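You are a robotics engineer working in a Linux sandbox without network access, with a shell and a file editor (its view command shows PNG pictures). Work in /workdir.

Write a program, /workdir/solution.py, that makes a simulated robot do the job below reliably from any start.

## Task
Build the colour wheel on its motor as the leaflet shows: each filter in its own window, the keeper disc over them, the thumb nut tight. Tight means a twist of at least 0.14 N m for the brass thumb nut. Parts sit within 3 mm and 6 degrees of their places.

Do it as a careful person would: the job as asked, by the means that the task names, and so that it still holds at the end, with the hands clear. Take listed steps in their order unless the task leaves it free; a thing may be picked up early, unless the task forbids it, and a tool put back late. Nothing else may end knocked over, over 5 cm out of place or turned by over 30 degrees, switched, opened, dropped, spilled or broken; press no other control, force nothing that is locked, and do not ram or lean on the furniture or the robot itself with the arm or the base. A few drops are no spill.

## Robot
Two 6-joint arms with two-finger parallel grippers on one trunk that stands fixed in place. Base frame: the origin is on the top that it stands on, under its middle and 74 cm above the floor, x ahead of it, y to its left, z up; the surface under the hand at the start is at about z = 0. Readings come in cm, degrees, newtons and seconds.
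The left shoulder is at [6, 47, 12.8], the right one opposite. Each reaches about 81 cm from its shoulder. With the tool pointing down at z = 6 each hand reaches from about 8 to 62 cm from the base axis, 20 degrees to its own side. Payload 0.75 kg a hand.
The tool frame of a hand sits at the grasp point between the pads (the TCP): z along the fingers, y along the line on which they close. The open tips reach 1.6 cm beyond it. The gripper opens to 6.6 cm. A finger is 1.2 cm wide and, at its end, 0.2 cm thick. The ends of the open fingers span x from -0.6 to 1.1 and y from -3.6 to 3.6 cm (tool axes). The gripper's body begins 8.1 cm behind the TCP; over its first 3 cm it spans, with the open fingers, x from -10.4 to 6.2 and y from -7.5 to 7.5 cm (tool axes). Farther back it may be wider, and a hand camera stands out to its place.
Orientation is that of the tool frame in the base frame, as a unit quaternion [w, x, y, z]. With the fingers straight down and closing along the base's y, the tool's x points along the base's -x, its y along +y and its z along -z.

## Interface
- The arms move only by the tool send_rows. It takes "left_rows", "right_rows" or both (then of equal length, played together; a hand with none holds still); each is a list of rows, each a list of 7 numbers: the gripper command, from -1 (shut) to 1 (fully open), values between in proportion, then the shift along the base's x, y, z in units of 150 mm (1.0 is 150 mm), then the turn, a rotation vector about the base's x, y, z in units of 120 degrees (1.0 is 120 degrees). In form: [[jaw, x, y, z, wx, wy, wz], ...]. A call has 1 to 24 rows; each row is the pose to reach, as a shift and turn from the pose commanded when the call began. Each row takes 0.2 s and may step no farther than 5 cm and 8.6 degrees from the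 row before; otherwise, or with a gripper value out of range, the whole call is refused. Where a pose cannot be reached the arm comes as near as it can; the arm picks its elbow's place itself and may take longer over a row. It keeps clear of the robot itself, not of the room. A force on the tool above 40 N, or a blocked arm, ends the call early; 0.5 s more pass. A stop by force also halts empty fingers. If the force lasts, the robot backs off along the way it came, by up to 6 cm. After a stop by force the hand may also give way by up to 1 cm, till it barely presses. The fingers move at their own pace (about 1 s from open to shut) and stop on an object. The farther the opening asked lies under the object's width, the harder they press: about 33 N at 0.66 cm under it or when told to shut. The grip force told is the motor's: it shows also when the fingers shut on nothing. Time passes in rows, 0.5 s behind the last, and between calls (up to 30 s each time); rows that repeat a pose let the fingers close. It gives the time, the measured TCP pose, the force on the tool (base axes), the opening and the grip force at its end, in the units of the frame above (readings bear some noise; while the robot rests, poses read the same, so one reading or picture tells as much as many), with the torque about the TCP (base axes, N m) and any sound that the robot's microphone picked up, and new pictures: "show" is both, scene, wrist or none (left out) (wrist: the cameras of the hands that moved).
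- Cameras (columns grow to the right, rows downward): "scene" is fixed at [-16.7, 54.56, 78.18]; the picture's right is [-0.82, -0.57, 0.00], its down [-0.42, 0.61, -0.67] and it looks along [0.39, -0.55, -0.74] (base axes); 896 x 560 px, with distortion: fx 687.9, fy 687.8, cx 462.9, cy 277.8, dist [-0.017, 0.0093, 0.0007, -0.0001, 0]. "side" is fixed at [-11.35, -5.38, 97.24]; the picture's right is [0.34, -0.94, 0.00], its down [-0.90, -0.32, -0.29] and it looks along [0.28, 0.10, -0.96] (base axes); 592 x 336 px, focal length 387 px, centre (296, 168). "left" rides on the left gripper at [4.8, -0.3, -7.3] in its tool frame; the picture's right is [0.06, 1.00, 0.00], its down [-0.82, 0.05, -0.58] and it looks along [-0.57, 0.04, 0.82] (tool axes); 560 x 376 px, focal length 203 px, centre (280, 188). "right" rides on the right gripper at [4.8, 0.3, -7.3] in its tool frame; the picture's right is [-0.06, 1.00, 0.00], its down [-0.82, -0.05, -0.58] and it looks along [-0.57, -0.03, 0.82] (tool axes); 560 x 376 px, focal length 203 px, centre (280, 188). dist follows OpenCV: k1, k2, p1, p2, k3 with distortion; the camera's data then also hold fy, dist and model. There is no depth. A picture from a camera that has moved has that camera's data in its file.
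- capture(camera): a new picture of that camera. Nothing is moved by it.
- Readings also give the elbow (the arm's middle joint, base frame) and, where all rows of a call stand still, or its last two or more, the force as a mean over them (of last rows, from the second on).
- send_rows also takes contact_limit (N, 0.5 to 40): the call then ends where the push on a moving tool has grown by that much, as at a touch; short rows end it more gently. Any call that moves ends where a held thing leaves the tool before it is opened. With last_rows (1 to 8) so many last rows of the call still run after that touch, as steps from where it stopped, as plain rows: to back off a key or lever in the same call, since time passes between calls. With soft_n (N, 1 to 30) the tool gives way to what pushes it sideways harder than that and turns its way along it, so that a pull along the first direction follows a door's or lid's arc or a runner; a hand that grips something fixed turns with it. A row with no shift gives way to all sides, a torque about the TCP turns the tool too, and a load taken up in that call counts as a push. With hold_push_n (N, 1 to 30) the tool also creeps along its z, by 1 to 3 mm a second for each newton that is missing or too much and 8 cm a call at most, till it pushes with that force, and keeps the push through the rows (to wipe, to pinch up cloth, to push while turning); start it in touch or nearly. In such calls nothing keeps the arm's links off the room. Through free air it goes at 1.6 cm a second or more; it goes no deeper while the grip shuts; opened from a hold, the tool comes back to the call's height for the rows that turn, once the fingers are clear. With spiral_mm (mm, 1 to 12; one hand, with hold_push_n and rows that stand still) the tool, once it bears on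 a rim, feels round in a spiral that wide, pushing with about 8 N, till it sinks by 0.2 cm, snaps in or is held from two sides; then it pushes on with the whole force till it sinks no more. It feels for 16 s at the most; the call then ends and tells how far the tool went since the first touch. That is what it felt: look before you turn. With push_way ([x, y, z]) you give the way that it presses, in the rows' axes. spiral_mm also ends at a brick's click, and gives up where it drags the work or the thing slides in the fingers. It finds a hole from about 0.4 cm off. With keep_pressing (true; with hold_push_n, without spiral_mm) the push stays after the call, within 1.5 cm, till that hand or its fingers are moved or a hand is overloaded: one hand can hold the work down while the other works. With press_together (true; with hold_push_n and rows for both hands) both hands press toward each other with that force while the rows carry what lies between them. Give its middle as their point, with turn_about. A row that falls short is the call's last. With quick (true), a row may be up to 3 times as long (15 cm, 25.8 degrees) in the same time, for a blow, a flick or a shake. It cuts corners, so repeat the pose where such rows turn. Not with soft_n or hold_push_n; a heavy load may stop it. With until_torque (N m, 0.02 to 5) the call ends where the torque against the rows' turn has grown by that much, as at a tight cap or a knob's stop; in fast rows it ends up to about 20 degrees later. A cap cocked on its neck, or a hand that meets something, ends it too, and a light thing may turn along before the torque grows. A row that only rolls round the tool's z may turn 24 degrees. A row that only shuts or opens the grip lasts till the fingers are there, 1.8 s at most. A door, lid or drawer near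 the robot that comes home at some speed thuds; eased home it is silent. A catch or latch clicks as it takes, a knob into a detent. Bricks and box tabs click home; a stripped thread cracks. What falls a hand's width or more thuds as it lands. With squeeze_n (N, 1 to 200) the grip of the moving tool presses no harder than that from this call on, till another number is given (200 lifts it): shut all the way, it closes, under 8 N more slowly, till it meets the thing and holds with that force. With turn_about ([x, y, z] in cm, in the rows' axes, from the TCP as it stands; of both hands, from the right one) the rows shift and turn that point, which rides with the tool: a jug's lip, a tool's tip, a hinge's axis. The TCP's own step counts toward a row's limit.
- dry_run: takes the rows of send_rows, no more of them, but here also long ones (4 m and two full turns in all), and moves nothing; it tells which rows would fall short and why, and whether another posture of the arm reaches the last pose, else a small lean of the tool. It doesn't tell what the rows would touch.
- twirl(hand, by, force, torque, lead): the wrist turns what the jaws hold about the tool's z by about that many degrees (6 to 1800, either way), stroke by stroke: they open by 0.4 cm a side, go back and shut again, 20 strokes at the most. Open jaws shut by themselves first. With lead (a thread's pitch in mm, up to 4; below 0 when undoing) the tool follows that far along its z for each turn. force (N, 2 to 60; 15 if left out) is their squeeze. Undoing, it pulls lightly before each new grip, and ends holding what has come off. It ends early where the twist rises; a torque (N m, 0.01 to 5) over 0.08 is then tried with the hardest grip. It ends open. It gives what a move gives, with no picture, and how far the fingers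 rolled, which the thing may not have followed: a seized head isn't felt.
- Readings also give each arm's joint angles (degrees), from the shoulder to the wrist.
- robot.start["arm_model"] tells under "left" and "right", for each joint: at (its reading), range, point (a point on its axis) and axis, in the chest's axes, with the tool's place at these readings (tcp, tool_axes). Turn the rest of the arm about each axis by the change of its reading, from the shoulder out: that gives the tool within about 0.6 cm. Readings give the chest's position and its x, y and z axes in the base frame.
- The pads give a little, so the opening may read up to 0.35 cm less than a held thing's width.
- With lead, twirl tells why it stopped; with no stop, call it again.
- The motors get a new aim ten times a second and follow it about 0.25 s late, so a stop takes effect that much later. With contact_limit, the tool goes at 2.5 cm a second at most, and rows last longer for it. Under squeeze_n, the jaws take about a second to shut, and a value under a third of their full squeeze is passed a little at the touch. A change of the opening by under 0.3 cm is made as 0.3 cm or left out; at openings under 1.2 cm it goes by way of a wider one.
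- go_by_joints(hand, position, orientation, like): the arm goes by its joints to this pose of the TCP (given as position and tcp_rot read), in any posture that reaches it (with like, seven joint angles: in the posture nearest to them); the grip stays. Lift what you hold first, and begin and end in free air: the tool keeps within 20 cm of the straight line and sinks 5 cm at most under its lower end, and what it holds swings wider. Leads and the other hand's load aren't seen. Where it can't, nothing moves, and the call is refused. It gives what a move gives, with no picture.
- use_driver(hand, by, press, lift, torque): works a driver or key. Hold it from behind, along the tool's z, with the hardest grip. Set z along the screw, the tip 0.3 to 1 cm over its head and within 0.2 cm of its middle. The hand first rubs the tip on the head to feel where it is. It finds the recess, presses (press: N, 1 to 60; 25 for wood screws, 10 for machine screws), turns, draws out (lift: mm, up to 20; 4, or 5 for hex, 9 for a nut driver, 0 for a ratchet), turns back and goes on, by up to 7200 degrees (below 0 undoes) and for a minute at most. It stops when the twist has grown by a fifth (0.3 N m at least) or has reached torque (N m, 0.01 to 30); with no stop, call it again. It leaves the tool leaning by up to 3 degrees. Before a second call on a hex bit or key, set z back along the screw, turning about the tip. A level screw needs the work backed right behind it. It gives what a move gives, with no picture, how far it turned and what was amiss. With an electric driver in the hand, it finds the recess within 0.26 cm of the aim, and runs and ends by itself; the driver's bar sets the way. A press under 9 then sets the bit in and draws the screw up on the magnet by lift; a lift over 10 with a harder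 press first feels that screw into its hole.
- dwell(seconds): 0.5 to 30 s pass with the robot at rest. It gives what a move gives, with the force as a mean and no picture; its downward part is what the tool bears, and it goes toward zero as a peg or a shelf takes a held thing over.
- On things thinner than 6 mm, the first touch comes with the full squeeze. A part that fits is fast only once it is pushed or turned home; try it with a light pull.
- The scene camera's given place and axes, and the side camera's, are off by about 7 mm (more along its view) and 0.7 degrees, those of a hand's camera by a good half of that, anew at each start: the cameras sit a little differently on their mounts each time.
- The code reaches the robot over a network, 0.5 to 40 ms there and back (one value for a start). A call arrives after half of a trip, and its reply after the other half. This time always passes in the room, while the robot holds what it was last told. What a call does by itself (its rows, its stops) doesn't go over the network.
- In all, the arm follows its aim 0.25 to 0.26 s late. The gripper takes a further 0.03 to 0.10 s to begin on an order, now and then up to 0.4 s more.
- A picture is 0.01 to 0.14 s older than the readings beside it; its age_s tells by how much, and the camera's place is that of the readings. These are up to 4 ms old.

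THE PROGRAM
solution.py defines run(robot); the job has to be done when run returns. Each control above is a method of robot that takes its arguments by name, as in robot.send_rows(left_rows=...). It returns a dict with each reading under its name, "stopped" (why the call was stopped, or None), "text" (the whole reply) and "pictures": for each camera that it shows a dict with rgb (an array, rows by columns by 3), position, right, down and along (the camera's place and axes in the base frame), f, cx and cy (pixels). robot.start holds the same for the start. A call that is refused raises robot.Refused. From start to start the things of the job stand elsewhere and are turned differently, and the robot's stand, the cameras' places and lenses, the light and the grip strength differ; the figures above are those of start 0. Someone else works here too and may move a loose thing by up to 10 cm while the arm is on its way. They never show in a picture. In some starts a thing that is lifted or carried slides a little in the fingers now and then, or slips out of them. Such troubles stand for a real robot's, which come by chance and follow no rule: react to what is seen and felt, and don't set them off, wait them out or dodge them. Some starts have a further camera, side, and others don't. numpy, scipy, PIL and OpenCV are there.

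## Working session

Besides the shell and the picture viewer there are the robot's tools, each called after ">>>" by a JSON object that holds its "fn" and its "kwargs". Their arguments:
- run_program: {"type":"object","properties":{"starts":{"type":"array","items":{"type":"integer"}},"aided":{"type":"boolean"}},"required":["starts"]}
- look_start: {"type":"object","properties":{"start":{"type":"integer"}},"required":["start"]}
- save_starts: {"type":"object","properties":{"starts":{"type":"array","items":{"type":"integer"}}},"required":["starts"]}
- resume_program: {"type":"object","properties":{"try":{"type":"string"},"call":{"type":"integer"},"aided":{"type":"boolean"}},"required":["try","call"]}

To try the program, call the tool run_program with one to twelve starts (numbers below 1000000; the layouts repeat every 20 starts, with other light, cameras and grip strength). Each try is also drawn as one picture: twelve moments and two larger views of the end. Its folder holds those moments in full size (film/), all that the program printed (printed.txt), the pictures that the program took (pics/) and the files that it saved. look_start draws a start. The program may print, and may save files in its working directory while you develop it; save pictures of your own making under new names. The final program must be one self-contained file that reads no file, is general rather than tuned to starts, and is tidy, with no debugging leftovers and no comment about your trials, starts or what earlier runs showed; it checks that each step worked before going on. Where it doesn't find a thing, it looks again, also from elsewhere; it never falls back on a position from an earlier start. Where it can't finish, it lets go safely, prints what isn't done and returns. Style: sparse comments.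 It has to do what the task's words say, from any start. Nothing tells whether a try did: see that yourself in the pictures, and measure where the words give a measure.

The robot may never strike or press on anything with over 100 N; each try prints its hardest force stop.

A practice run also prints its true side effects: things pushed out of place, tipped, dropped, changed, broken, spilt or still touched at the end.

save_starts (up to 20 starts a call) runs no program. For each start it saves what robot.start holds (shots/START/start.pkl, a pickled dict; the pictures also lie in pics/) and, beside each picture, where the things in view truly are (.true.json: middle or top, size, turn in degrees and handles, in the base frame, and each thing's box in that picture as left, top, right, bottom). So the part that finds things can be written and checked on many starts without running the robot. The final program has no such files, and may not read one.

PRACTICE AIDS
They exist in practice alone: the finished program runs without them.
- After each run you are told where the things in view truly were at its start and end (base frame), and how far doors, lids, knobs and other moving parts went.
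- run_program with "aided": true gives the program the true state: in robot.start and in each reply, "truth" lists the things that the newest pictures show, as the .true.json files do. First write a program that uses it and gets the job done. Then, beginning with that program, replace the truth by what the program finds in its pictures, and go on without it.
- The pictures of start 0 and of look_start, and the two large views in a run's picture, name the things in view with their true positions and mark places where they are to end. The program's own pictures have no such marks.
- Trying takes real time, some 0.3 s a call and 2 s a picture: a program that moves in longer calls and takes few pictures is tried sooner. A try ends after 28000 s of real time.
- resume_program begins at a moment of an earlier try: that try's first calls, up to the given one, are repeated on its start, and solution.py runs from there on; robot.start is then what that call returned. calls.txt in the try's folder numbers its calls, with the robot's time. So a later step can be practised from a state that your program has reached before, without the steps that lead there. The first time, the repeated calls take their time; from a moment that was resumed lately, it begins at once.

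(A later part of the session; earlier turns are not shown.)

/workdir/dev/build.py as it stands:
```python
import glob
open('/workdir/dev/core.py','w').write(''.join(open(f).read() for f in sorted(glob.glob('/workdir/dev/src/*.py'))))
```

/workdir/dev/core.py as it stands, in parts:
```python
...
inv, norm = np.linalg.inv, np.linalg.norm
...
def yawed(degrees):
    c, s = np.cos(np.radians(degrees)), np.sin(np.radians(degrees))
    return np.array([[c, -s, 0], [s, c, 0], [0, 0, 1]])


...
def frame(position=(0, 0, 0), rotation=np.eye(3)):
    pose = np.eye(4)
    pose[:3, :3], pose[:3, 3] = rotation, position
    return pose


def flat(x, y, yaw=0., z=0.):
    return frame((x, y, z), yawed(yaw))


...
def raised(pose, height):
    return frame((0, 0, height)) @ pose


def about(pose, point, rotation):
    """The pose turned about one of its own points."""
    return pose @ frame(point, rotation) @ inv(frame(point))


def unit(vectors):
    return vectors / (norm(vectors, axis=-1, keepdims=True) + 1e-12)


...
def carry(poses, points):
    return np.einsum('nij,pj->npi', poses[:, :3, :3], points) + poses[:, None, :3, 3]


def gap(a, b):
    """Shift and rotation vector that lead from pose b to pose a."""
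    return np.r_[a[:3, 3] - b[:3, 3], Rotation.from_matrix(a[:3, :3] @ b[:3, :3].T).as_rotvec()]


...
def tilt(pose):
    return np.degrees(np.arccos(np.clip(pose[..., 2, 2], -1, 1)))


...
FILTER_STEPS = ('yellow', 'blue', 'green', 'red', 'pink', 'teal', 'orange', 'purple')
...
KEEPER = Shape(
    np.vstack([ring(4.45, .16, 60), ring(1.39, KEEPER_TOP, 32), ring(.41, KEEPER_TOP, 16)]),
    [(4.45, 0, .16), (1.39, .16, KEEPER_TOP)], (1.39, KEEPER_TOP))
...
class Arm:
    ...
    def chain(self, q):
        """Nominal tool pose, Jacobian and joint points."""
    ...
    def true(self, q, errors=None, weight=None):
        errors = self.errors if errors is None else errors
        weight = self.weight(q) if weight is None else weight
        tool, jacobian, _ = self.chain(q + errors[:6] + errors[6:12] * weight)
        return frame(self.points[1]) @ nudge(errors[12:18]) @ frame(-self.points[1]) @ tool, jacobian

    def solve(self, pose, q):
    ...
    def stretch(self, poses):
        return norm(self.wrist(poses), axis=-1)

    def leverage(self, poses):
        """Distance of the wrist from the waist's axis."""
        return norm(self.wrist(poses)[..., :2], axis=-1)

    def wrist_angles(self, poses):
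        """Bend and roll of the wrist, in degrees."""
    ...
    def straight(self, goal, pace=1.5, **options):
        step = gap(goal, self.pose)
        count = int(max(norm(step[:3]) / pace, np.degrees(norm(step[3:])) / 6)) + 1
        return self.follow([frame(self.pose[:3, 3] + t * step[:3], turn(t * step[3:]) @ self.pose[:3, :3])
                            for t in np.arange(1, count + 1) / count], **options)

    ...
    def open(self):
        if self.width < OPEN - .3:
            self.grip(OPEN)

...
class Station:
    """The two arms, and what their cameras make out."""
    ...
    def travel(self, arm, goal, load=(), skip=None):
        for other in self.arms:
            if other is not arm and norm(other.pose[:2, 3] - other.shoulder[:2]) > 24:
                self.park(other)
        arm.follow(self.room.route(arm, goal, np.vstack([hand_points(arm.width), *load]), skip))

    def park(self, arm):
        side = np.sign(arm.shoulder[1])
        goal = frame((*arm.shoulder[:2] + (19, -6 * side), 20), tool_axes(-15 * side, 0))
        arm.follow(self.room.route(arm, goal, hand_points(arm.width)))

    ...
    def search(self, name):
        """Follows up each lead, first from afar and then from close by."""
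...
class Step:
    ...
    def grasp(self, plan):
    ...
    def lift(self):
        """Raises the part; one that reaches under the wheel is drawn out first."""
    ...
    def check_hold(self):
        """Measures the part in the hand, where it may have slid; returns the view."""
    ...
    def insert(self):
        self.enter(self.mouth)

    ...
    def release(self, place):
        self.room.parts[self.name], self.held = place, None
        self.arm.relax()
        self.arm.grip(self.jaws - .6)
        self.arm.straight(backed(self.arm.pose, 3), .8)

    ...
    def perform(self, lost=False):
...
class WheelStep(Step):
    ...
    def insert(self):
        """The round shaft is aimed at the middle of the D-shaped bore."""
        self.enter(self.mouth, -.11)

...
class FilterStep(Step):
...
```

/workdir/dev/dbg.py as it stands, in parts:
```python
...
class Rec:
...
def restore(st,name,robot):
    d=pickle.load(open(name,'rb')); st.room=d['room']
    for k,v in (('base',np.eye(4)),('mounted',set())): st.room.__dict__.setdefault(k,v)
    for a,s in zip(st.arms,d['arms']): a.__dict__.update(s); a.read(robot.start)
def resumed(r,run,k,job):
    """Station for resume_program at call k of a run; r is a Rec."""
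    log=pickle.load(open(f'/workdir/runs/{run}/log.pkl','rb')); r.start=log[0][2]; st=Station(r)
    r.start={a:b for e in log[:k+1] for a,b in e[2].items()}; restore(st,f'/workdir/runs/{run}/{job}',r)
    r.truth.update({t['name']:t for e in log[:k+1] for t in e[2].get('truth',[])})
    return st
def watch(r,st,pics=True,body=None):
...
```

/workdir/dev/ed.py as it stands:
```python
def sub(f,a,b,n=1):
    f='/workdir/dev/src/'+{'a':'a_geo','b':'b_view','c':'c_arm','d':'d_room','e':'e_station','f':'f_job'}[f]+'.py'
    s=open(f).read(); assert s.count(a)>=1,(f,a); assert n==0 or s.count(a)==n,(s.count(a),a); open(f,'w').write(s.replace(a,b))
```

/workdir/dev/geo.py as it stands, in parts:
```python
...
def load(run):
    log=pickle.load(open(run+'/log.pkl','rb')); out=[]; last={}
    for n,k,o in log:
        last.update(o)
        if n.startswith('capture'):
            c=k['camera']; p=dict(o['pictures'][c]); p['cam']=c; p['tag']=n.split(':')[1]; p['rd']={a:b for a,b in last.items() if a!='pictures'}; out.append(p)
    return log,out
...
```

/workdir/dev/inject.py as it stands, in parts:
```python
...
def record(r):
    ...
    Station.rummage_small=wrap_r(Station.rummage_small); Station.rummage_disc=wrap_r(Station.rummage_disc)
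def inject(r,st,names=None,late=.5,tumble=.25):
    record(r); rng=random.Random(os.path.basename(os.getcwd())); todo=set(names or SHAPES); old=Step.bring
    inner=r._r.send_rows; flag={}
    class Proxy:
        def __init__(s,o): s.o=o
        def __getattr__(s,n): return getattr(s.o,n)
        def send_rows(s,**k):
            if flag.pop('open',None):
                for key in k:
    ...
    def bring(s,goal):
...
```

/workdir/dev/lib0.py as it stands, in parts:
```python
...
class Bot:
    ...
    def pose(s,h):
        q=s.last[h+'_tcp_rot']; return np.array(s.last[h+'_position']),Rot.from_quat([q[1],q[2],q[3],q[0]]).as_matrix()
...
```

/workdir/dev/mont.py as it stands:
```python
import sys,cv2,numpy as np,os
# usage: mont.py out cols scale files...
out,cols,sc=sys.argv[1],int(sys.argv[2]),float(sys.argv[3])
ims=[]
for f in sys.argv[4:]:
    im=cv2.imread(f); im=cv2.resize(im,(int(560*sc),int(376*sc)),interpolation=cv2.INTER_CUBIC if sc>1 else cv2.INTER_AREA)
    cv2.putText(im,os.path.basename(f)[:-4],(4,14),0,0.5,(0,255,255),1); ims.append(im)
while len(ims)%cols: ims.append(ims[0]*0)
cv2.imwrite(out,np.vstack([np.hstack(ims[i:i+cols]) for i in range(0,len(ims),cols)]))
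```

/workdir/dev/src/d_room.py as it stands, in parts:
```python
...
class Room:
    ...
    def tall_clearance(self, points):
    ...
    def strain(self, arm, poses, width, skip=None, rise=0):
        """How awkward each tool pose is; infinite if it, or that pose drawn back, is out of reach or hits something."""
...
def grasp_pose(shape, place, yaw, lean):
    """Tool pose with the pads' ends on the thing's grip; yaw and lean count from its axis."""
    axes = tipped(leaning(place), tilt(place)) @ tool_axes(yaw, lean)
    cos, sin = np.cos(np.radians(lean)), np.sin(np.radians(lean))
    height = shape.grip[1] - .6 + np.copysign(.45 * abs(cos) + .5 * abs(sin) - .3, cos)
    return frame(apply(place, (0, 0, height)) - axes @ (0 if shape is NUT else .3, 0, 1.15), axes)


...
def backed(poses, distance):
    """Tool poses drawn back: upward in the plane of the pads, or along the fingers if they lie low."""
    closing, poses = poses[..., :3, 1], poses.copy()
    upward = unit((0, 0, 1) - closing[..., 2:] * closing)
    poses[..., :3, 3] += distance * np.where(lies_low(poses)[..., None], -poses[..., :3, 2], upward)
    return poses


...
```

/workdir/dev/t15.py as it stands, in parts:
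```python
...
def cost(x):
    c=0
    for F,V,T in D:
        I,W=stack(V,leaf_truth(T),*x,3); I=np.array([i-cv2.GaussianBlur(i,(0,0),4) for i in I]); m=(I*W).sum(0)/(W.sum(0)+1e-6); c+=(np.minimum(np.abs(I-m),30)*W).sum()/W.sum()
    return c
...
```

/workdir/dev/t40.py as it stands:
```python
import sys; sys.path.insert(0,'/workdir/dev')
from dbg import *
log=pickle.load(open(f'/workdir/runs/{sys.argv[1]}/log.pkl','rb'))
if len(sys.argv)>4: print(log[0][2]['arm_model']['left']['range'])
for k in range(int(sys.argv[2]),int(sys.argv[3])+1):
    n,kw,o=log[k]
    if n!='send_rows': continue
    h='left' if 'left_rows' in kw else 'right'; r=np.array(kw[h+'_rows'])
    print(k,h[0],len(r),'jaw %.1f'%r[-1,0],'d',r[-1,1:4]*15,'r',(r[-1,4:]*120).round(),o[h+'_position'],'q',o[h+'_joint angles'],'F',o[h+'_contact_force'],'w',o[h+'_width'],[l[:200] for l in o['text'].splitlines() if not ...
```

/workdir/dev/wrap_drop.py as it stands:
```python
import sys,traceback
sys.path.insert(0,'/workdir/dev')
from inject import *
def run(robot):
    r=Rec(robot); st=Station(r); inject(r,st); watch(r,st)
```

```bash
cd /workdir/dev; cat > t44.py <<'E'
from dbg import *
import glob
D=np.array([np.degrees(a['droop'][3:]) for f in glob.glob('/workdir/runs/03[23]_*/job*.pkl')+glob.glob('/workdir/runs/028_*/job*.pkl') for a in pickle.load(open(f,'rb'))['arms']])
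print(len(D),np.percentile(D,[0,1,5,50,95,99,100],axis=0).T)
E
python t44.py; cat > /tmp/e1.py <<'E'
import sys,re; sys.path.insert(0,'/workdir/dev')
from ed import sub
sub('a','import least_squares','import least_squares, lsq_linear')
sub('c','''        for _ in range(12):
            tool, jacobian = self.true(q)
            miss = gap(pose, tool)
            if norm(miss[:3]) + 20 * norm(miss[3:]) < .003:
                break
            change = np.linalg.solve(jacobian.T @ jacobian + 1e-5 * np.eye(6), jacobian.T @ miss)
            q = np.clip(q + change / max(1, np.abs(change).max() / .3), *self.limits)
''','''        weights = np.diag([1, 1, 1, 20, 20, 20])
        for _ in range(12):
            tool, jacobian = self.true(q)
            miss = weights @ gap(pose, tool)
            if norm(miss) < .002:
                break
            q = q + lsq_linear(weights @ jacobian, miss, np.clip(self.limits - q, -.3, .3), 'bvls').x
''')
sub('d','''                tall = self.tall_clearance(carry(poses, points))
                flaw = (max(min(2.5, tall[0], tall[-1]) - tall.min(), 0) + max(10 - arm.leverage(poses).min(), 0)
                        + max(arm.stretch(poses).max() - max(arm.REACH + 1, arm.stretch(start)), 0))
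''','''                bend = arm.wrist_angles(poses)[0]
                margins = np.array([self.tall_clearance(carry(poses, points)) - 2.5, arm.leverage(poses) - 10,
                                    arm.REACH + 1 - arm.stretch(poses), (bend - 15) / 10, (119 - bend) / 10])
                flaw = (np.minimum(margins[:, [0, -1]].min(1), 0) - np.minimum(margins.min(1), 0)).sum()
''')
E
python /tmp/e1.py && python build.py; cat > t45.py <<'E'
from dbg import *
run='036_start125'; log=pickle.load(open(f'/workdir/runs/033_start125/log.pkl','rb'))
class R: start=log[0][2]
r=R(); st=Station(r); log=pickle.load(open(f'/workdir/runs/{run}/log.pkl','rb'))
for k in (22,24):
    r.start={a:b for e in log[:k+1] for a,b in e[2].items()}; restore(st,f'/workdir/runs/{run}/job{k}.pkl',r); arm=st.arms[0]
    def send(aims,*a,**k):
        for q in aims[::1+len(aims)//9]:
            T=arm.true(q)[0]; print(np.degrees(q).round(),T[:3,3],round(180-tilt(T)))
    arm.send=send; arm.width=6.6; t=time.process_time()
    if k==22: st.travel(arm,backed(grasp_pose(KEEPER,st.room.parts['keeper'],180,-12),4.5))
    else: print(arm.pose[:3,3]); arm.straight(backed(arm.pose,3),.8)
    print(time.process_time()-t)
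E
python t45.py
```

```text
880 [[-3.15 -1.16 -0.37 -0.08  0.54  2.21  2.23]
 [-1.22 -0.52 -0.41  0.06  1.04  9.75  9.75]
 [-1.72 -1.12 -0.29  0.06  0.35  1.08  3.12]]
[ 69.  18.  73. -12.  85.  69.] [26.77  6.84 19.63] 12
[ 68.  12.  84. -15.  71.  45.] [27.82  7.15 18.47] 18
[ 65.   8.  95. -10.  55.  19.] [28.62  7.16 16.91] 23
[ 59.   6. 102.   3.  43. -13.] [29.57  7.23 15.41] 29
[ 52.   9. 104.  26.  41. -54.] [30.41  7.35 12.77] 33
[ 45.  15. 100.  43.  51. -89.] [31.64  7.09 11.81] 39
[  41.   26.   88.   48.   69. -110.] [32.57  7.2  10.24] 45
[  40.   42.   66.   44.   94. -124.] [33.31  7.3   8.52] 50
[  42.   61.   34.   42.  119. -128.] [33.98  7.4   7.3 ] 54
0.046579828000000045
[34.86  7.17  7.16]
[  41.   63.   29.   42.  121. -124.] [35.22  7.52  8.06] 53
[  41.   63.   27.   43.  121. -123.] [35.72  7.48  8.82] 52
[  40.   63.   27.   43.  121. -123.] [36.12  7.64  9.2 ] 52
[  40.   62.   27.   43.  121. -123.] [36.52  7.79  9.58] 51
[  40.   62.   27.   43.  121. -123.] [36.52  7.79  9.58] 51
0.02339830900000006
```

```bash
cd /workdir/dev; cat > /tmp/e1.py <<'E'
import sys,re; sys.path.insert(0,'/workdir/dev')
from ed import sub
sub('c','''        self.droop[3:] += np.linalg.solve(self.chain(self.q)[1][3:, 3:], rotation)
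''','''        self.droop[3:] = np.clip(self.droop[3:] + np.linalg.solve(self.chain(self.q)[1][3:, 3:], rotation), -.055, .055)
''')
E
python /tmp/e1.py && python build.py; cat > wrap_r.py <<'E'
import sys,traceback
sys.path.insert(0,'/workdir/dev')
from inject import *
def run(robot):
    r=Rec(robot); st=resumed(r,'032_start130',K,f'job{K}.pkl'); record(r); room=st.room
    def body():
        # shift the plate by its wheel's hub, unknown to the room model
        w=WheelStep(st,'wheel'); plan=w.plan(room.parts['wheel']); keep=room.parts['wheel'].copy(); w.grasp(plan); arm=w.arm
        arm.straight(frame((3,-3.5,0))@about(arm.pose,(0,0,0),yawed(-14)),.4,free=False); w.release(keep); st.park(arm)
        # put the next filter on the plate, under the wheel's rim
        for name in FILTER_STEPS:
            if name in room.mounted: continue
            s=FilterStep(st,name); s.perform(); break
        name=[n for n in FILTER_STEPS if n not in room.mounted][0]
        s=FilterStep(st,name); src=room.parts[name]; spot=room.plate@flat(0,0,-60)@frame((7.2,0,.8))
        plan=s.plan(src,leans=(42,-42)); s.grasp(plan); s.lift(); s.check_hold(); arm=s.arm
        poses=np.array([spot@flat(0,0,y)@inv(s.held) for y in range(0,360,5)]); cost=room.strain(arm,poses,4.5,name); print('under',cost.min(),plan)
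        goal=poses[cost.argmin()]; out=frame(unit((spot[:3,3]-room.plate[:3,3])*(1,1,0))*4)
        s.bring(raised(out@goal,2)); arm.straight(raised(out@goal,.6),.5); arm.straight(raised(goal,.5),.5); arm.straight(goal,.3); s.release(spot); room.parts[name]=src
        s.perform(True)
        for a in st.arms: st.park(a)
    watch(r,st,body=body)
E
ls ../runs/032_start130/job*; grep "plan " ../runs/032_start130/notes.txt | cut -c1-100
```

```text
../runs/032_start130/job.pkl
../runs/032_start130/job116.pkl
../runs/032_start130/job135.pkl
../runs/032_start130/job156.pkl
../runs/032_start130/job181.pkl
../runs/032_start130/job203.pkl
../runs/032_start130/job230.pkl
../runs/032_start130/job250.pkl
../runs/032_start130/job292.pkl
../runs/032_start130/job318.pkl
../runs/032_start130/job69.pkl
../runs/032_start130/job94.pkl
[69] plan wheel: cost=0.0 yaw=315.0 lean=0.0 arm=left spots=0.0
[94] plan yellow: cost=2.16 yaw=67.5 lean=0.0 arm=right spots=0.0
[116] plan blue: cost=2.16 yaw=52.5 lean=0.0 arm=right spots=0.0
[135] plan green: cost=2.16 yaw=52.5 lean=0.0 arm=right spots=0.0
[156] plan red: cost=2.16 yaw=37.5 lean=0.0 arm=right spots=0.0
[181] plan pink: cost=2.43 yaw=90.0 lean=0.0 arm=right spots=0.0
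[203] plan teal: cost=2.78 yaw=22.5 lean=0.0 arm=right spots=0.0
[230] plan orange: cost=4.21 yaw=165.0 lean=-6.0 arm=right spots=0.0
[250] plan purple: cost=2.36 yaw=52.5 lean=0.0 arm=right spots=0.0
[292] plan keeper: cost=1.0 yaw=315.0 lean=0.0 arm=left spots=0.0
[318] plan nut: cost=0.54 yaw=315.0 lean=0.0 arm=left spots=0.0
```

```bash
cd /workdir/dev; sed -i 's/^def run(robot):/K=135\ndef run(robot):/' wrap_r.py; cp wrap_r.py ../solution.py
```

```text
(no output)
```

>>> {"fn": "resume_program", "kwargs": {"try": "032_start130", "call": 135, "aided": true}}

```text
start 130: the program ran to its end; ended at 523 s after 169 calls; force stops 0; side effects: none; picture: runs/037_start130/film.png
truly, at the start (base frame, cm): filter wheel middle [21.8, 25.8, 1.0], turned -59.0 degrees; red filter middle [39.0, -20.5, 0.9], turned 29.0 degrees; green filter middle [31.4, -12.6, 0.9], turned -112.0 degrees; blue filter middle [26.7, -22.8, 0.9], turned 70.0 degrees; yellow filter middle [12.6, -14.9, 0.9], turned -157.0 degrees; purple filter middle [42.3, -6.0, 0.9], turned -10.0 degrees; orange filter middle [51.9, -24.4, 0.9], turned 102.0 degrees; teal filter middle [44.7, -31.1, 0.9], turned 53.0 degrees; pink filter middle [50.4, -16.3, 0.9], turned 150.0 degrees; keeper disc middle [44.6, 19.2, 0.7], turned 149.0 degrees; brass thumb nut middle [40.8, 6.1, 0.8], turned -24.0 degrees; motor plate middle [26.0, 0.0, 4.7], turned -90.0 degrees; colour wheel leaflet middle [65.3, -2.4, 13.3], turned -90.0 degrees
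truly, at the end (base frame, cm): filter wheel middle [25.0, 3.2, 5.6], turned -104.0 degrees; red filter middle [20.0, 0.8, 5.6], turned 170.0 degrees; green filter middle [22.7, -1.9, 5.6], turned -134.0 degrees; blue filter middle [26.5, -2.1, 5.6], turned 71.0 degrees; yellow filter middle [29.6, 0.2, 5.6], turned 177.0 degrees; purple filter middle [42.3, -6.0, 0.9], turned -10.0 degrees; orange filter middle [51.9, -24.4, 0.9], turned 102.0 degrees; teal filter middle [44.7, -31.1, 0.9], turned 53.0 degrees; pink filter middle [50.4, -16.3, 0.9], turned 150.0 degrees; keeper disc middle [44.6, 19.2, 0.7], turned 149.0 degrees; brass thumb nut middle [40.8, 6.1, 0.8], turned -24.0 degrees; motor plate middle [24.9, 3.2, 4.7], turned -103.0 degrees
green: the wheel is not where it was
   at 29 true [26.45 -7.45  7.5 ] tilt 2
under 2.960347440935512 Plan(cost=np.float64(4.951033434039063), yaw=np.float64(67.5), lean=42, arm=<core.Arm object at 0x7fa9e87a7610>)
calls 170 cpu 44
```

```bash
cd /workdir; grep -v "sight wheel\|held\|above\|below\|cocked" runs/037_start130/notes.txt | cut -c1-170 | tail -32
```

```text
[18] locate green: share 0.94 n 102 at [ 30.55 -12.51   0.95] yaw -0.0 tilt 0.2  TRUE [29.01 -9.22  0.9 ] yaw -22 tilt 0
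[24] grasp: miss=[ 0.3   0.    0.52  0.44 -0.51  0.24]
[29] trouble green:  TRUE [26.45 -7.45  7.5 ] yaw -23 tilt 2
[31] set down green: cost=0.39 at=[ 24.22 -11.55   2.72] lean=0.0 tilt=0.75 TRUE [26.43 -7.36  9.5 ] yaw -23 tilt 2
[44] follow plate: share 0.93 n 257 at [23.28  3.89 -0.03] yaw -10.8 tilt 0.2 off=[-1.21  3.17 -0.03  0.   -0.   -0.23]
[51] rummage green: share 0.93 n 312 at [ 24.04 -11.93   0.98] yaw 0.6 tilt 0.9 overlap=0.96 unrest=0.06 TRUE [ 23.99 -11.89   0.9 ] yaw -18 tilt 0
[58] rummage green: share 0.92 n 611 at [ 24.06 -11.9    0.96] yaw 0.0 tilt 0.4 overlap=0.96 unrest=0.05 TRUE [ 23.99 -11.89   0.9 ] yaw -18 tilt 0
[58] plan green: cost=2.16 yaw=67.5 lean=0.0 arm=right spots=0.0
[60] locate green: share 0.95 n 103 at [ 24.05 -11.87   0.89] yaw 0.0 tilt 0.2  TRUE [ 23.99 -11.89   0.9 ] yaw -18 tilt 0
[62] locate green: share 0.94 n 102 at [ 24.04 -11.86   0.91] yaw 0.0 tilt 0.2  TRUE [ 23.99 -11.89   0.9 ] yaw -18 tilt 0
[63] grasp: miss=[-0.04 -0.03  0.02  0.18  0.18 -0.33]
[73] depth: at=[0.01 0.03 0.19]
[77] check green: share 0.98 n 82 at [21.27 -1.33  5.66] yaw -10.7 tilt 0.5 off=[-0.    0.03 -0.12] TRUE [21.28 -1.29  5.6 ] yaw -42 tilt 0
[80] locate red: share 0.88 n 114 at [ 38.46 -19.08   0.88] yaw 0.0 tilt 0.2  TRUE [ 38.29 -19.24   0.9 ] yaw 121 tilt 0
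[82] locate red: share 0.85 n 112 at [ 38.44 -19.11   0.95] yaw 0.0 tilt 0.3  TRUE [ 38.29 -19.24   0.9 ] yaw 121 tilt 0
[84] grasp: miss=[-0.05  0.01 -0.01 -0.07  0.06  0.02]
[105] follow plate: share 0.86 n 229 at [23.27  3.89  0.04] yaw -10.8 tilt 0.1 off=[-0.01 -0.    0.04 -0.    0.    0.  ]
[113] rummage red: share 0.76 n 190 at [26.07 -2.92  1.61] yaw -0.0 tilt 0.5 overlap=0.86 unrest=-0.1 TRUE [26.15 -3.    1.7 ] yaw 155 tilt 0
[126] rummage red: share 0.76 n 479 at [26.1  -2.98  1.77] yaw 0.0 tilt 0.2 overlap=0.87 unrest=0.06 TRUE [26.15 -3.    1.7 ] yaw 155 tilt 0
[126] plan red: cost=4.72 yaw=292.5 lean=-42.0 arm=right spots=15.0
[129] locate red: share 0.91 n 75 at [26.09 -3.01  1.73] yaw -0.0 tilt 1.4  TRUE [26.15 -3.    1.7 ] yaw 155 tilt 0
[131] locate red: share 0.77 n 56 at [26.09 -3.01  1.79] yaw -0.0 tilt 0.4  TRUE [26.15 -3.    1.7 ] yaw 155 tilt 0
[134] grasp: miss=[-0.04 -0.06  0.1  -0.05  0.1   0.08]
[139] set down red: cost=0.55 at=[24.95 -9.84  2.55] lean=42.0 tilt=2.05 TRUE [27.48 -6.35  5.7 ] yaw 155 tilt 1
[145] plan red: cost=2.16 yaw=67.5 lean=0.0 arm=right spots=0.0
[148] locate red: share 0.97 n 105 at [24.05 -9.93  0.91] yaw 77.2 tilt 0.3  TRUE [24.01 -9.89  0.9 ] yaw -128 tilt 0
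[150] locate red: share 0.97 n 105 at [24.07 -9.94  0.95] yaw 77.2 tilt 0.4  TRUE [24.01 -9.89  0.9 ] yaw -128 tilt 0
[151] grasp: miss=[-0.02  0.05 -0.07 -0.07  0.13 -0.22]
[160] depth: at=[-0.09 -0.07  0.36]
[161] stirred: lack=-0.08 miss=[ 0.17 -0.06 -0.65]
[162] depth: at=[ 0.02  0.08 -0.04]
[166] check red: share 0.92 n 77 at [18.4   1.2   5.73] yaw -11.0 tilt 1.0 off=[-0.03  0.05 -0.06] TRUE [18.47  1.3   5.6 ] yaw -98 tilt 0
```

```bash
cd /workdir; python dev/t40.py 037_start130 14 27; grep -h "grasp:" runs/032_*/notes.txt | python -c "
import sys,re,numpy as np
D=np.array([[float(x) for x in re.search(r'miss=\[(.*)\]',l).group(1).split()] for l in sys.stdin]); print(len(D),np.abs(D).max(0),np.percentile(np.abs(D),95,axis=0))"
```

```text
14 r 2 jaw 1.0 d [0. 0. 0.] r [0. 0. 0.] [24.92, -40.95, 19.83] q [14.1, -30.4, 0.0, 124.1, 3.7, 86.5, -0.5] F [2.8, 0.0, 0.8] w 6.58 []
15 r 15 jaw 1.0 d [  6.69  28.71 -12.51] r [-0. -1. 37.] [31.35, -12.69, 7.05] q [52.2, 18.4, 0.0, 96.0, 3.2, 65.1, 0.1] F [-5.4, -8.4, -1.0] w 6.58 []
17 r 5 jaw 0.4 d [ 0.13 -0.99 -3.39] r [-1.  0. -0.] [31.8, -13.41, 4.09] q [51.1, 20.4, 0.0, 99.2, 3.3, 59.9, -1.3] F [1.2, 1.4, 4.2] w 4.46 []
19 r 1 jaw 0.4 d [-0.18  0.27  0.9 ] r [ 1. -1. -0.] [31.69, -13.46, 4.06] q [51.3, 20.4, 0.0, 99.2, 3.1, 60.0, -0.7] F [7.3, 7.1, -0.3] w 4.44 []
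20 r 1 jaw 0.4 d [-0.19  0.33 -0.06] r [0. 0. 0.] [31.67, -13.44, 4.04] q [51.3, 20.4, 0.0, 99.4, 3.1, 59.8, -0.9] F [5.7, 3.4, -0.3] w 4.42 []
21 r 1 jaw 0.4 d [-0.06  0.25 -0.17] r [-0.  0.  0.] [31.67, -13.44, 4.04] q [51.3, 20.4, 0.0, 99.4, 3.1, 59.8, -0.9] F [-1.7, -6.6, -1.0] w 4.42 []
22 r 1 jaw 0.4 d [-0.16  0.12 -0.  ] r [-0.  0.  0.] [31.65, -13.44, 4.05] q [51.3, 20.4, 0.0, 99.3, 3.1, 59.9, -0.8] F [-3.9, -8.6, -1.4] w 4.39 []
23 r 5 jaw 0.4 d [-0.38 -0.24 -2.  ] r [-1.  1.  0.] [31.73, -13.35, 3.27] q [51.4, 21.1, 0.0, 99.9, 3.0, 58.3, -0.9] F [1.6, -4.3, 12.4] w 4.34 []
24 r 1 jaw 0.4 d [-0.14  0.11 -0.52] r [ 0.  0. -0.] [31.82, -13.29, 3.13] q [51.4, 21.2, 0.0, 100.1, 3.0, 57.6, -1.1] F [1.4, -6.9, 17.3] w 4.32 []
25 r 2 jaw -1.0 d [0. 0. 0.] r [0. 0. 0.] [31.49, -13.07, 2.78] q [51.8, 21.5, 0.0, 100.4, 3.2, 57.1, -1.2] F [1.2, -4.1, 15.1] w 3.05 []
26 r 5 jaw -1.0 d [0.41 0.52 4.16] r [ 2. -2.  1.] [30.95, -12.81, 4.8] q [52.6, 19.6, 0.0, 98.9, 3.0, 60.8, -1.0] F [-0.4, -2.1, -5.7] w 3.05 []
120 [0.13 0.14 0.15 0.57 0.41 0.53] [0.1105 0.12   0.14   0.332  0.2805 0.3515]
```

```bash
cd /workdir; head -12 runs/037_start130/notes.txt | cut -c1-200; python dev/mont.py dev/a.png 3 0.8 runs/037_start130/f01[68]_*.jpg runs/037_start130/f027_*.jpg; grep "green" runs/032_start130/notes.txt | head -6 | cut -c1-200
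```

```text
[4] locate wheel: share 0.71 n 134 at [24.48  0.72  5.56] yaw 2.3 tilt 0.5  TRUE [24.49  0.72  5.6 ] yaw 3 tilt 0
[6] locate wheel: share 0.84 n 133 at [24.49  0.73  5.58] yaw 2.3 tilt 0.3  TRUE [24.49  0.72  5.6 ] yaw 3 tilt 0
[7] grasp: miss=[-0.04  0.04 -0.09 -0.08  0.05  0.08]
[13] plan green: cost=2.16 yaw=52.5 lean=0.0 arm=right spots=0.0
[16] locate green: share 0.97 n 105 at [ 30.56 -12.51   0.89] yaw 0.0 tilt 0.2  TRUE [29.01 -9.22  0.9 ] yaw -22 tilt 0
[18] locate green: share 0.94 n 102 at [ 30.55 -12.51   0.95] yaw -0.0 tilt 0.2  TRUE [29.01 -9.22  0.9 ] yaw -22 tilt 0
[24] grasp: miss=[ 0.3   0.    0.52  0.44 -0.51  0.24]
[27] held green: share 0.90 n 95 at [ 29.85 -12.35   2.96] yaw 0.7 tilt 1.5 change=[ 0.16 -0.    0.02 -1.53  0.65  0.02] width=3.05 TRUE [28.3  -9.06  2.9 ] yaw -18 tilt 0
[29] held green: share 0.86 n 91 at [23.4  -4.6   7.55] yaw -12.3 tilt 1.2 change=[-0.12 -0.03  0.02  1.07 -0.63 -0.01] width=3.05 TRUE [26.45 -7.45  7.5 ] yaw -23 tilt 2
[29] sight wheel: share 0.29 n 36 at [24.38  0.69  5.87] yaw 4.2 tilt 9.2  TRUE [24.49  0.72  5.6 ] yaw 3 tilt 0
[29] trouble green:  TRUE [26.45 -7.45  7.5 ] yaw -23 tilt 2
[31] set down green: cost=0.39 at=[ 24.22 -11.55   2.72] lean=0.0 tilt=0.75 TRUE [26.43 -7.36  9.5 ] yaw -23 tilt 2
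[69] seek green: scores=[0.7  0.45 0.42] at=[ 30.5 -11.7] yaw=0.0 TRUE [ 30.45 -11.63   0.9 ] yaw -19 tilt 0
[135] plan green: cost=2.16 yaw=52.5 lean=0.0 arm=right spots=0.0
[138] locate green: share 0.99 n 107 at [ 30.47 -11.59   0.89] yaw 0.0 tilt 0.1  TRUE [ 30.45 -11.63   0.9 ] yaw -19 tilt 0
[140] locate green: share 0.94 n 103 at [ 30.45 -11.61   0.94] yaw -0.0 tilt 0.1  TRUE [ 30.45 -11.63   0.9 ] yaw -19 tilt 0
[144] held green: share 0.81 n 87 at [ 30.36 -11.56   3.37] yaw -0.1 tilt 0.3 change=[-0.03 -0.02  0.04  0.39  0.02  0.  ] width=3.07 TRUE [ 30.34 -11.53   3.4 ] yaw -19 tilt 0
[146] held green: share 0.79 n 85 at [23.5 -4.8  7.9] yaw 2.3 tilt 0.3 change=[ 0.04 -0.03 -0.07  0.    0.06  0.  ] width=3.07 TRUE [23.53 -4.73  7.8 ] yaw -17 tilt 1
```

View /workdir/dev/a.png

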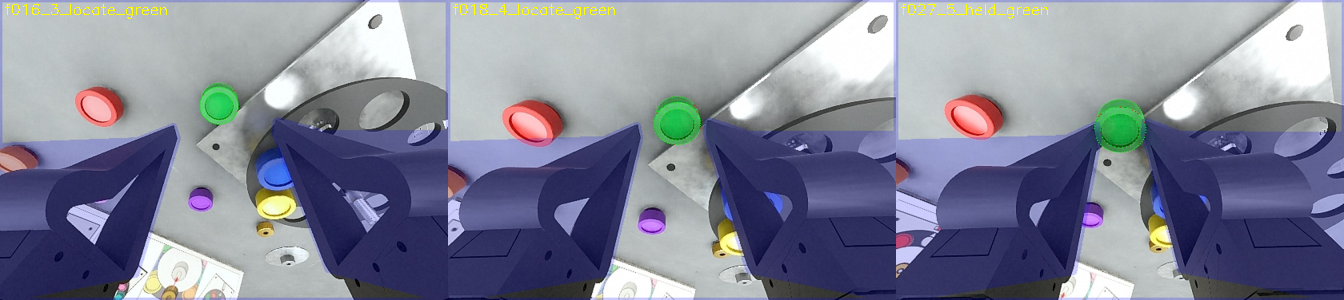

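```bash
cd /workdir/dev; sed -i 's/late=.5,tumble=.25/late=.6,tumble=0/' inject.py; cp wrap_drop.py ../solution.py
```

```text
(no output)
```

>>> {"fn": "run_program", "kwargs": {"starts": [126,127,128,129], "aided": true}}

```text
start 126: the program ran to its end; ended at 1542 s after 746 calls; force stops 0; side effects: none; picture: runs/038_start126/film.png
truly, at the start (base frame, cm): filter wheel middle [26.8, 27.8, 1.0], turned -98.0 degrees; red filter middle [31.8, -15.8, 0.9], turned -162.0 degrees; green filter middle [52.3, -28.5, 0.9], turned -153.0 degrees; blue filter middle [44.4, -16.2, 0.9], turned -9.0 degrees; yellow filter middle [21.9, -7.3, 0.9], turned 33.0 degrees; purple filter middle [15.5, -25.6, 0.9], turned 121.0 degrees; orange filter middle [49.3, 8.8, 0.9], turned 154.0 degrees; teal filter middle [28.3, -8.1, 0.9], turned 34.0 degrees; pink filter middle [25.9, -23.7, 0.9], turned -100.0 degrees; keeper disc middle [47.2, -7.3, 0.7], turned -7.0 degrees; brass thumb nut middle [7.3, -13.3, 0.8], turned 103.0 degrees; motor plate middle [31.0, 5.0, 4.7], turned -90.0 degrees; colour wheel leaflet middle [65.9, 5.3, 13.3], turned -88.0 degrees
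truly, at the end (base frame, cm): filter wheel middle [31.0, 5.0, 5.6], turned -90.0 degrees; red filter middle [26.7, 1.5, 5.6], turned 0.0 degrees; green filter middle [30.0, -0.4, 5.6], turned -157.0 degrees; blue filter middle [33.8, 0.2, 5.6], turned -76.0 degrees; yellow filter middle [36.2, 3.1, 5.6], turned 58.0 degrees; purple filter middle [15.5, -25.6, 0.9], turned 121.0 degrees; orange filter middle [49.3, 8.8, 0.9], turned 154.0 degrees; teal filter middle [12.3, -35.7, 1.6], turned -141.0 degrees; pink filter middle [26.6, 8.6, 5.6], turned -116.0 degrees; keeper disc middle [47.2, -7.3, 0.7], turned -7.0 degrees; brass thumb nut middle [7.3, -13.3, 0.8], turned 103.0 degrees; motor plate middle [31.0, 5.0, 4.7], turned -90.0 degrees
DROP wheel carry; wheel: dropped
   at 79 true [29.4  16.05  2.7 ] tilt 16
DROP yellow carry; yellow: dropped
   at 142 true [25.74 -3.04  0.9 ] tilt 0
DROP blue carry; blue: dropped
   at 210 true [36.05 -2.37  1.4 ] tilt 28
DROP green carry; green: dropped
   at 274 true [34.04 -4.17  0.9 ] tilt 0
DROP red carry; red: dropped
   at 333 true [ 26.51 -12.54   0.9 ] tilt 0
DROP pink carry; pink: dropped
   at 392 true [20.56  1.58  1.2 ] tilt 18
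DROP teal carry; teal: dropped
   at 457 true [ 12.15 -33.6    1.6 ] tilt 90
teal: the teal is out of reach
   at 533 true [ 12.15 -33.6    1.6 ] tilt 90
teal: the teal is out of reach
   at 554 true [ 12.15 -33.6    1.6 ] tilt 90
teal: the teal is out of reach
   at 575 true [ 12.15 -33.6    1.6 ] tilt 90
teal: the teal is out of reach
   at 596 true [ 12.15 -33.6    1.6 ] tilt 90
teal: the teal is out of reach
   at 617 true [ 12.15 -33.6    1.6 ] tilt 90
teal: the teal is out of reach
   at 638 true [ 12.15 -33.6    1.6 ] tilt 90
teal: the teal is out of reach
   at 659 true [ 12.15 -33.6    1.6 ] tilt 90
teal: the teal is out of reach
   at 680 true [ 12.15 -33.6    1.6 ] tilt 90
teal: the teal is out of reach
   at 701 true [ 12.15 -33.6    1.6 ] tilt 90
teal: the teal is out of reach
   at 722 true [ 12.15 -33.6    1.6 ] tilt 90
teal: the teal is out of reach
   at 743 true [ 12.15 -33.6    1.6 ] tilt 90
Not finished: the teal could not be mounted. Not mounted: keeper, nut, purple, orange, teal.
calls 747 cpu 392

start 127: the program ran to its end; ended at 1671 s after 926 calls; force stops 0; side effects: none; picture: runs/038_start127/film.png
truly, at the start (base frame, cm): filter wheel middle [13.8, 28.0, 1.0], turned -63.0 degrees; red filter middle [21.3, -20.2, 0.9], turned -7.0 degrees; green filter middle [10.1, -24.7, 0.9], turned 97.0 degrees; blue filter middle [29.8, -20.2, 0.9], turned -46.0 degrees; yellow filter middle [43.4, 1.9, 0.9], turned 69.0 degrees; purple filter middle [35.0, -32.9, 0.9], turned -175.0 degrees; orange filter middle [23.2, -14.8, 0.9], turned 158.0 degrees; teal filter middle [41.4, -13.1, 0.9], turned 19.0 degrees; pink filter middle [39.1, -6.9, 0.9], turned -73.0 degrees; keeper disc middle [39.7, 24.9, 0.7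], turned -141.0 degrees; brass thumb nut middle [24.2, -36.3, 0.8], turned 38.0 degrees; motor plate middle [26.0, 0.0, 4.7], turned -90.0 degrees; colour wheel leaflet middle [58.7, -4.5, 13.3], turned -92.0 degrees
truly, at the end (base frame, cm): filter wheel middle [26.0, 0.0, 5.6], turned -89.0 degrees; red filter middle [21.7, -3.7, 5.6], turned 0.0 degrees; green filter middle [25.1, -5.5, 5.6], turned 130.0 degrees; blue filter middle [28.8, -4.8, 5.6], turned -20.0 degrees; yellow filter middle [31.3, -1.9, 5.6], turned 61.0 degrees; purple filter middle [31.2, 1.9, 5.6], turned -26.0 degrees; orange filter middle [28.7, 4.8, 5.6], turned 95.0 degrees; teal filter middle [25.0, 5.4, 5.6], turned 119.0 degrees; pink filter middle [21.6, 3.6, 6.2], turned 8.0 degrees; keeper disc middle [26.0, 0.0, 7.3], turned 66.0 degrees; brass thumb nut middle [26.0, 0.0, 8.7], turned 41.0 degrees; motor plate middle [26.0, 0.0, 4.7], turned -90.0 degrees
DROP wheel carry; wheel: dropped
   at 80 true [18.27 11.83  1.2 ] tilt 4
DROP yellow carry; yellow: dropped
   at 143 true [37.87  1.32  0.9 ] tilt 0
DROP blue carry; blue: dropped
   at 200 true [ 27.23 -14.78   0.9 ] tilt 0
DROP green carry; green: dropped
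   at 256 true [ 13.42 -14.12   0.9 ] tilt 0
DROP red carry; red: dropped
   at 315 true [ 16.08 -10.09   1.3 ] tilt 165
DROP pink carry; pink: dropped
   at 404 true [26.97  1.92  6.2 ] tilt 180
DROP teal carry; teal: dropped
   at 468 true [24.25  3.59  6.2 ] tilt 0
DROP orange carry; orange: dropped
   at 532 true [22.18 -9.83  1.  ] tilt 4
DROP purple carry; purple: dropped
   at 589 true [ 30.8  -11.85   0.9 ] tilt 0
DROP keeper carry; keeper: dropped
   at 704 true [28.4   9.03  3.7 ] tilt 49
DROP nut carry; nut: dropped
   at 760 true [ 22.81 -12.53   0.8 ] tilt 0
   STOP 909 send_rows stopped in row 20 (right hand): the torque grew by the amount asked; the commanded pose is now the measured one
The colour wheel is built and its nut is tight.
calls 927 cpu 292

start 128: the program ran to its end; ended at 1646 s after 659 calls; force stops 0; side effects: none; picture: runs/038_start128/film.png
truly, at the start (base frame, cm): filter wheel middle [21.0, 34.1, 1.0], turned 13.0 degrees; red filter middle [25.9, -30.8, 0.9], turned 90.0 degrees; green filter middle [3.9, -9.1, 0.9], turned 128.0 degrees; blue filter middle [44.5, -4.6, 0.9], turned -82.0 degrees; yellow filter middle [15.3, -15.4, 0.9], turned -92.0 degrees; purple filter middle [41.5, -23.0, 0.9], turned -178.0 degrees; orange filter middle [43.4, 3.0, 0.9], turned -115.0 degrees; teal filter middle [29.7, -24.1, 0.9], turned 89.0 degrees; pink filter middle [20.2, -11.6, 0.9], turned 176.0 degrees; keeper disc middle [43.9, 14.9, 0.7], turned -24.0 degrees; brass thumb nut middle [25.7, -18.9, 0.8], turned -121.0 degrees; motor plate middle [26.0, 5.0, 4.7], turned -90.0 degrees; colour wheel leaflet middle [63.5, 6.8, 13.3], turned -86.0 degrees
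truly, at the end (base frame, cm): filter wheel middle [26.0, 5.0, 5.6], turned -90.0 degrees; red filter middle [25.9, -30.8, 0.9], turned 90.0 degrees; green filter middle [3.9, -9.1, 0.9], turned 128.0 degrees; blue filter middle [44.5, -4.6, 0.9], turned -82.0 degrees; yellow filter middle [26.8, -0.7, 1.7], turned 91.0 degrees; purple filter middle [41.5, -23.0, 0.9], turned -178.0 degrees; orange filter middle [43.4, 3.0, 0.9], turned -115.0 degrees; teal filter middle [29.7, -24.1, 0.9], turned 89.0 degrees; pink filter middle [20.2, -11.6, 0.9], turned 176.0 degrees; keeper disc middle [43.9, 14.9, 0.7], turned -24.0 degrees; brass thumb nut middle [25.7, -18.9, 0.8], turned -121.0 degrees; motor plate middle [26.0, 5.0, 4.7], turned -90.0 degrees
DROP wheel carry; wheel: dropped
   at 80 true [25.8  11.97  3.5 ] tilt 23
DROP yellow carry; yellow: dropped
   at 134 true [28.1  -1.28  1.7 ] tilt 180
yellow: the yellow is out of reach
   at 187 true [28.1  -1.28  1.7 ] tilt 180
yellow: the yellow is out of reach
   at 235 true [28.1  -1.28  1.7 ] tilt 180
yellow: the yellow is not where it was
   at 289 true [28.1  -1.28  1.7 ] tilt 180
yellow: the yellow is not where it was
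   at 340 true [28.1  -1.28  1.7 ] tilt 180
yellow: the yellow is out of reach
   at 385 true [28.1  -1.28  1.7 ] tilt 180
yellow: the yellow is out of reach
   at 433 true [28.1  -1.28  1.7 ] tilt 180
yellow: the yellow is out of reach
   at 481 true [28.1  -1.28  1.7 ] tilt 180
yellow: the yellow is not where it was
   at 535 true [28.1  -1.28  1.7 ] tilt 180
yellow: the yellow is out of reach
   at 567 true [28.1  -1.28  1.7 ] tilt 180
yellow: the yellow is not where it was
   at 603 true [28.1  -1.28  1.7 ] tilt 180
yellow: the yellow is not where it was
   at 654 true [28.1  -1.28  1.7 ] tilt 180
Not finished: the yellow could not be mounted. Not mounted: keeper, nut, red, green, blue, yellow, purple, orange, teal, pink.
calls 660 cpu 517

start 129: the program ran to its end; ended at 1792 s after 972 calls; force stops 0; side effects: none; picture: runs/038_start129/film.png
truly, at the start (base frame, cm): filter wheel middle [22.2, 36.2, 1.0], turned -176.0 degrees; red filter middle [16.5, -30.5, 0.9], turned -109.0 degrees; green filter middle [46.4, -5.5, 0.9], turned -14.0 degrees; blue filter middle [35.2, -24.0, 0.9], turned 154.0 degrees; yellow filter middle [26.2, 17.4, 0.9], turned -14.0 degrees; purple filter middle [13.9, -3.7, 0.9], turned -14.0 degrees; orange filter middle [47.2, 11.1, 0.9], turned 6.0 degrees; teal filter middle [47.5, -14.9, 0.9], turned 105.0 degrees; pink filter middle [34.7, -13.8, 0.9], turned -67.0 degrees; keeper disc middle [39.8, 28.3, 0.7], turned 18.0 degrees; brass thumb nut middle [29.8, -21.8, 0.8], turned 66.0 degrees; motor plate middle [31.0, 5.0, 4.7], turned -90.0 degrees; colour wheel leaflet middle [66.6, 2.8, 13.3], turned -82.0 degrees
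truly, at the end (base frame, cm): filter wheel middle [31.0, 5.0, 5.6], turned -88.0 degrees; red filter middle [26.8, 1.3, 5.6], turned -10.0 degrees; green filter middle [30.2, -0.5, 5.6], turned 155.0 degrees; blue filter middle [33.9, 0.2, 5.6], turned -56.0 degrees; yellow filter middle [36.3, 3.2, 5.6], turned -4.0 degrees; purple filter middle [36.2, 7.0, 5.6], turned -91.0 degrees; orange filter middle [33.7, 9.8, 5.6], turned -16.0 degrees; teal filter middle [29.9, 10.5, 5.6], turned -104.0 degrees; pink filter middle [26.7, 8.5, 5.6], turned -63.0 degrees; keeper disc middle [31.0, 5.0, 7.3], turned -15.0 degrees; brass thumb nut middle [31.0, 5.0, 8.7], turned 79.0 degrees; motor plate middle [31.0, 5.0, 4.7], turned -90.0 degrees
DROP wheel carry; wheel: dropped
   at 80 true [31.88 11.03  3.5 ] tilt 22
DROP yellow carry; yellow: dropped
   at 143 true [31.89  9.23  6.2 ] tilt 0
DROP blue carry; blue: dropped
   at 202 true [31.58 -7.88  0.9 ] tilt 180
DROP green carry; green: dropped
   at 331 true [43.27 -6.71  0.9 ] tilt 180
DROP red carry; red: dropped
   at 434 true [ 25.   -11.61   0.9 ] tilt 0
DROP pink carry; pink: dropped
   at 490 true [31.67 -6.98  0.9 ] tilt 0
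DROP teal carry; teal: dropped
   at 551 true [33.9   5.64  6.7 ] tilt 29
DROP orange carry; orange: dropped
   at 608 true [40.38 10.77  1.4 ] tilt 33
DROP purple carry; purple: dropped
   at 664 true [20.13  0.46  0.9 ] tilt 0
DROP keeper carry; keeper: dropped
   at 730 true [34.95 16.74  1.2 ] tilt 6
DROP nut carry; nut: dropped
   at 789 true [ 23.41 -14.32   0.8 ] tilt 0
   STOP 953 send_rows stopped in row 16 (left hand): the torque grew by the amount asked; the commanded pose is now the measured one
The colour wheel is built and its nut is tight.
calls 973 cpu 321
```

```bash
cd /workdir; grep "pink" runs/038_start127/notes.txt | cut -c1-200 | tail -24; awk -F'[][]' '$2>=425 && $2<=460' runs/038_start127/notes.txt | grep -v "pink" | cut -c1-150
```

```text
[393] plan pink: cost=2.16 yaw=60.0 lean=0.0 arm=right spots=0.0
[396] locate pink: share 0.95 n 103 at [36.67 -6.62  0.92] yaw -0.0 tilt 0.0  TRUE [36.65 -6.69  0.9 ] yaw 18 tilt 0
[398] locate pink: share 0.97 n 105 at [36.68 -6.63  0.97] yaw -0.0 tilt 0.1  TRUE [36.65 -6.69  0.9 ] yaw 18 tilt 0
[402] held pink: share 0.83 n 87 at [36.66 -6.75  3.08] yaw -0.1 tilt 0.1 change=[-0.02 -0.05 -0.01  0.16 -0.11  0.  ] width=3.05 TRUE [36.55 -6.79  3.  ] yaw 18 tilt 0
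[404] trouble pink:  TRUE [26.97  1.92  6.2 ] yaw -95 tilt 180
[423] rummage pink: share 0.75 n 198 at [27.02  1.94  5.79] yaw -0.1 tilt 4.0 overlap=0.88 unrest=-0.24 TRUE [26.97  1.92  6.2 ] yaw -95 tilt 180
[430] rummage pink: share 0.72 n 386 at [26.95  1.94  5.76] yaw -0.0 tilt 1.5 overlap=0.89 unrest=-0.25 TRUE [26.97  1.92  6.2 ] yaw -95 tilt 180
[430] plan pink: cost=4.2 yaw=345.0 lean=0.0 arm=left spots=0.0
[432] locate pink: share 0.74 n 62 at [26.93  1.93  5.8 ] yaw -0.0 tilt 1.0  TRUE [26.97  1.92  6.2 ] yaw -95 tilt 180
[434] locate pink: share 0.62 n 52 at [26.91  1.95  5.79] yaw -0.0 tilt 0.3  TRUE [26.97  1.92  6.2 ] yaw -95 tilt 180
[440] held pink: share 0.72 n 77 at [26.93  1.87  8.25] yaw -0.0 tilt 0.7 change=[ 0.   -0.04  0.02 -0.19  0.71  0.  ] width=3.02 TRUE [26.97  1.92  8.7 ] yaw -95 tilt 180
[442] held pink: share 0.65 n 70 at [19.22  3.61  7.9 ] yaw -57.2 tilt 1.1 change=[-0.01  0.   -0.   -0.07  1.21 -0.01] width=3.02 TRUE [19.25  3.64  8.3 ] yaw -152 tilt 179
[448] held pink: share 0.67 n 71 at [19.28  3.97  6.02] yaw -57.4 tilt 0.5 change=[-0.01  0.03 -0.03  0.13 -0.86  0.  ] width=3.02 TRUE [19.24  3.94  6.4 ] yaw -152 tilt 179
[454] check pink: share 0.75 n 63 at [19.03  3.75  5.81] yaw -1.9 tilt 0.3 off=[-0.27 -0.09  0.03] TRUE [19.05  3.74  6.2 ] yaw -152 tilt 180
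[647] check pink: share 0.64 n 161 at [18.88  3.49  5.67] yaw 0.9 tilt 2.4 off=[-0.22 -0.07 -0.06] TRUE [18.85  3.44  6.2 ] yaw -149 tilt 180
[664] rummage pink: share 0.75 n 229 at [18.86  3.51  5.74] yaw -0.0 tilt 0.3 overlap=0.92 unrest=-0.28 TRUE [18.85  3.44  6.2 ] yaw -149 tilt 180
[671] rummage pink: share 0.75 n 462 at [18.83  3.49  5.75] yaw -150.8 tilt 1.3 overlap=0.91 unrest=-0.28 TRUE [18.85  3.44  6.2 ] yaw -149 tilt 180
[671] plan pink: cost=4.0 yaw=0.0 lean=0.0 arm=left spots=0.0
[673] locate pink: share 0.79 n 85 at [18.82  3.51  5.83] yaw -150.8 tilt 0.6  TRUE [18.85  3.44  6.2 ] yaw -149 tilt 180
[675] locate pink: share 0.76 n 82 at [18.83  3.49  5.8 ] yaw -150.8 tilt 0.1  TRUE [18.85  3.44  6.2 ] yaw -149 tilt 180
[680] held pink: share 0.71 n 76 at [18.79  3.65  7.9 ] yaw -150.9 tilt 0.9 change=[-0.   -0.03  0.11 -0.14  0.29 -0.  ] width=3.02 TRUE [18.75  3.63  8.3 ] yaw -149 tilt 179
[683] held pink: share 0.66 n 69 at [19.11  3.48  7.48] yaw 95.7 tilt 0.1 change=[-0.08  0.04  0.05 -0.12  0.17  0.  ] width=3.02 TRUE [19.15  3.54  8.  ] yaw 97 tilt 179
[688] held pink: share 0.65 n 66 at [19.16  3.54  5.94] yaw 96.0 tilt 0.5 change=[ 0.03  0.03 -0.01  0.17 -0.41  0.  ] width=3.02 TRUE [19.15  3.54  6.4 ] yaw 97 tilt 180
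[692] check pink: share 0.81 n 68 at [19.13  3.63  5.84] yaw 0.9 tilt 0.6 off=[0.02 0.03 0.04] TRUE [19.15  3.64  6.2 ] yaw 98 tilt 180
[430] sight wheel: share 0.78 n 924 at [23.49  0.07  5.64] yaw -1.9 tilt 0.1  TRUE [23.48  0.08  5.6 ] yaw -1 tilt 0
[437] grasp: miss=[-0.03 -0.05  0.08 -0.08 -0.1   0.12]
[442] sight wheel: share 0.84 n 94 at [23.46  0.07  5.68] yaw -1.9 tilt 0.2  TRUE [23.48  0.08  5.6 ] yaw -1 tilt 0
[446] above: miss=[ 0.04 -0.06  0.24] turn=[-0.39  0.24 -0.06]
[447] below: miss=[-0.05  0.15 -0.38]
[448] sight wheel: share 0.82 n 74 at [23.47  0.07  5.67] yaw -1.9 tilt 0.2  TRUE [23.48  0.08  5.6 ] yaw -1 tilt 0
[448] depth: at=[-0.04  0.16  0.25]
[454] sight wheel: share 0.83 n 104 at [23.48  0.09  5.69] yaw -1.9 tilt 0.3  TRUE [23.48  0.08  5.6 ] yaw -1 tilt 0
[454] cocked: ratio=1.03 tilt=0.93
[454] plan teal: cost=2.74 yaw=82.5 lean=0.0 arm=right spots=0.0
[457] locate teal: share 0.90 n 97 at [ 39.09 -12.73   0.89] yaw 0.0 tilt 0.3  TRUE [ 39.01 -12.87   0.9 ] yaw 110 tilt 0
[459] locate teal: share 0.91 n 98 at [ 39.07 -12.74   0.91] yaw -0.0 tilt 0.5  TRUE [ 39.01 -12.87   0.9 ] yaw 110 tilt 0
```

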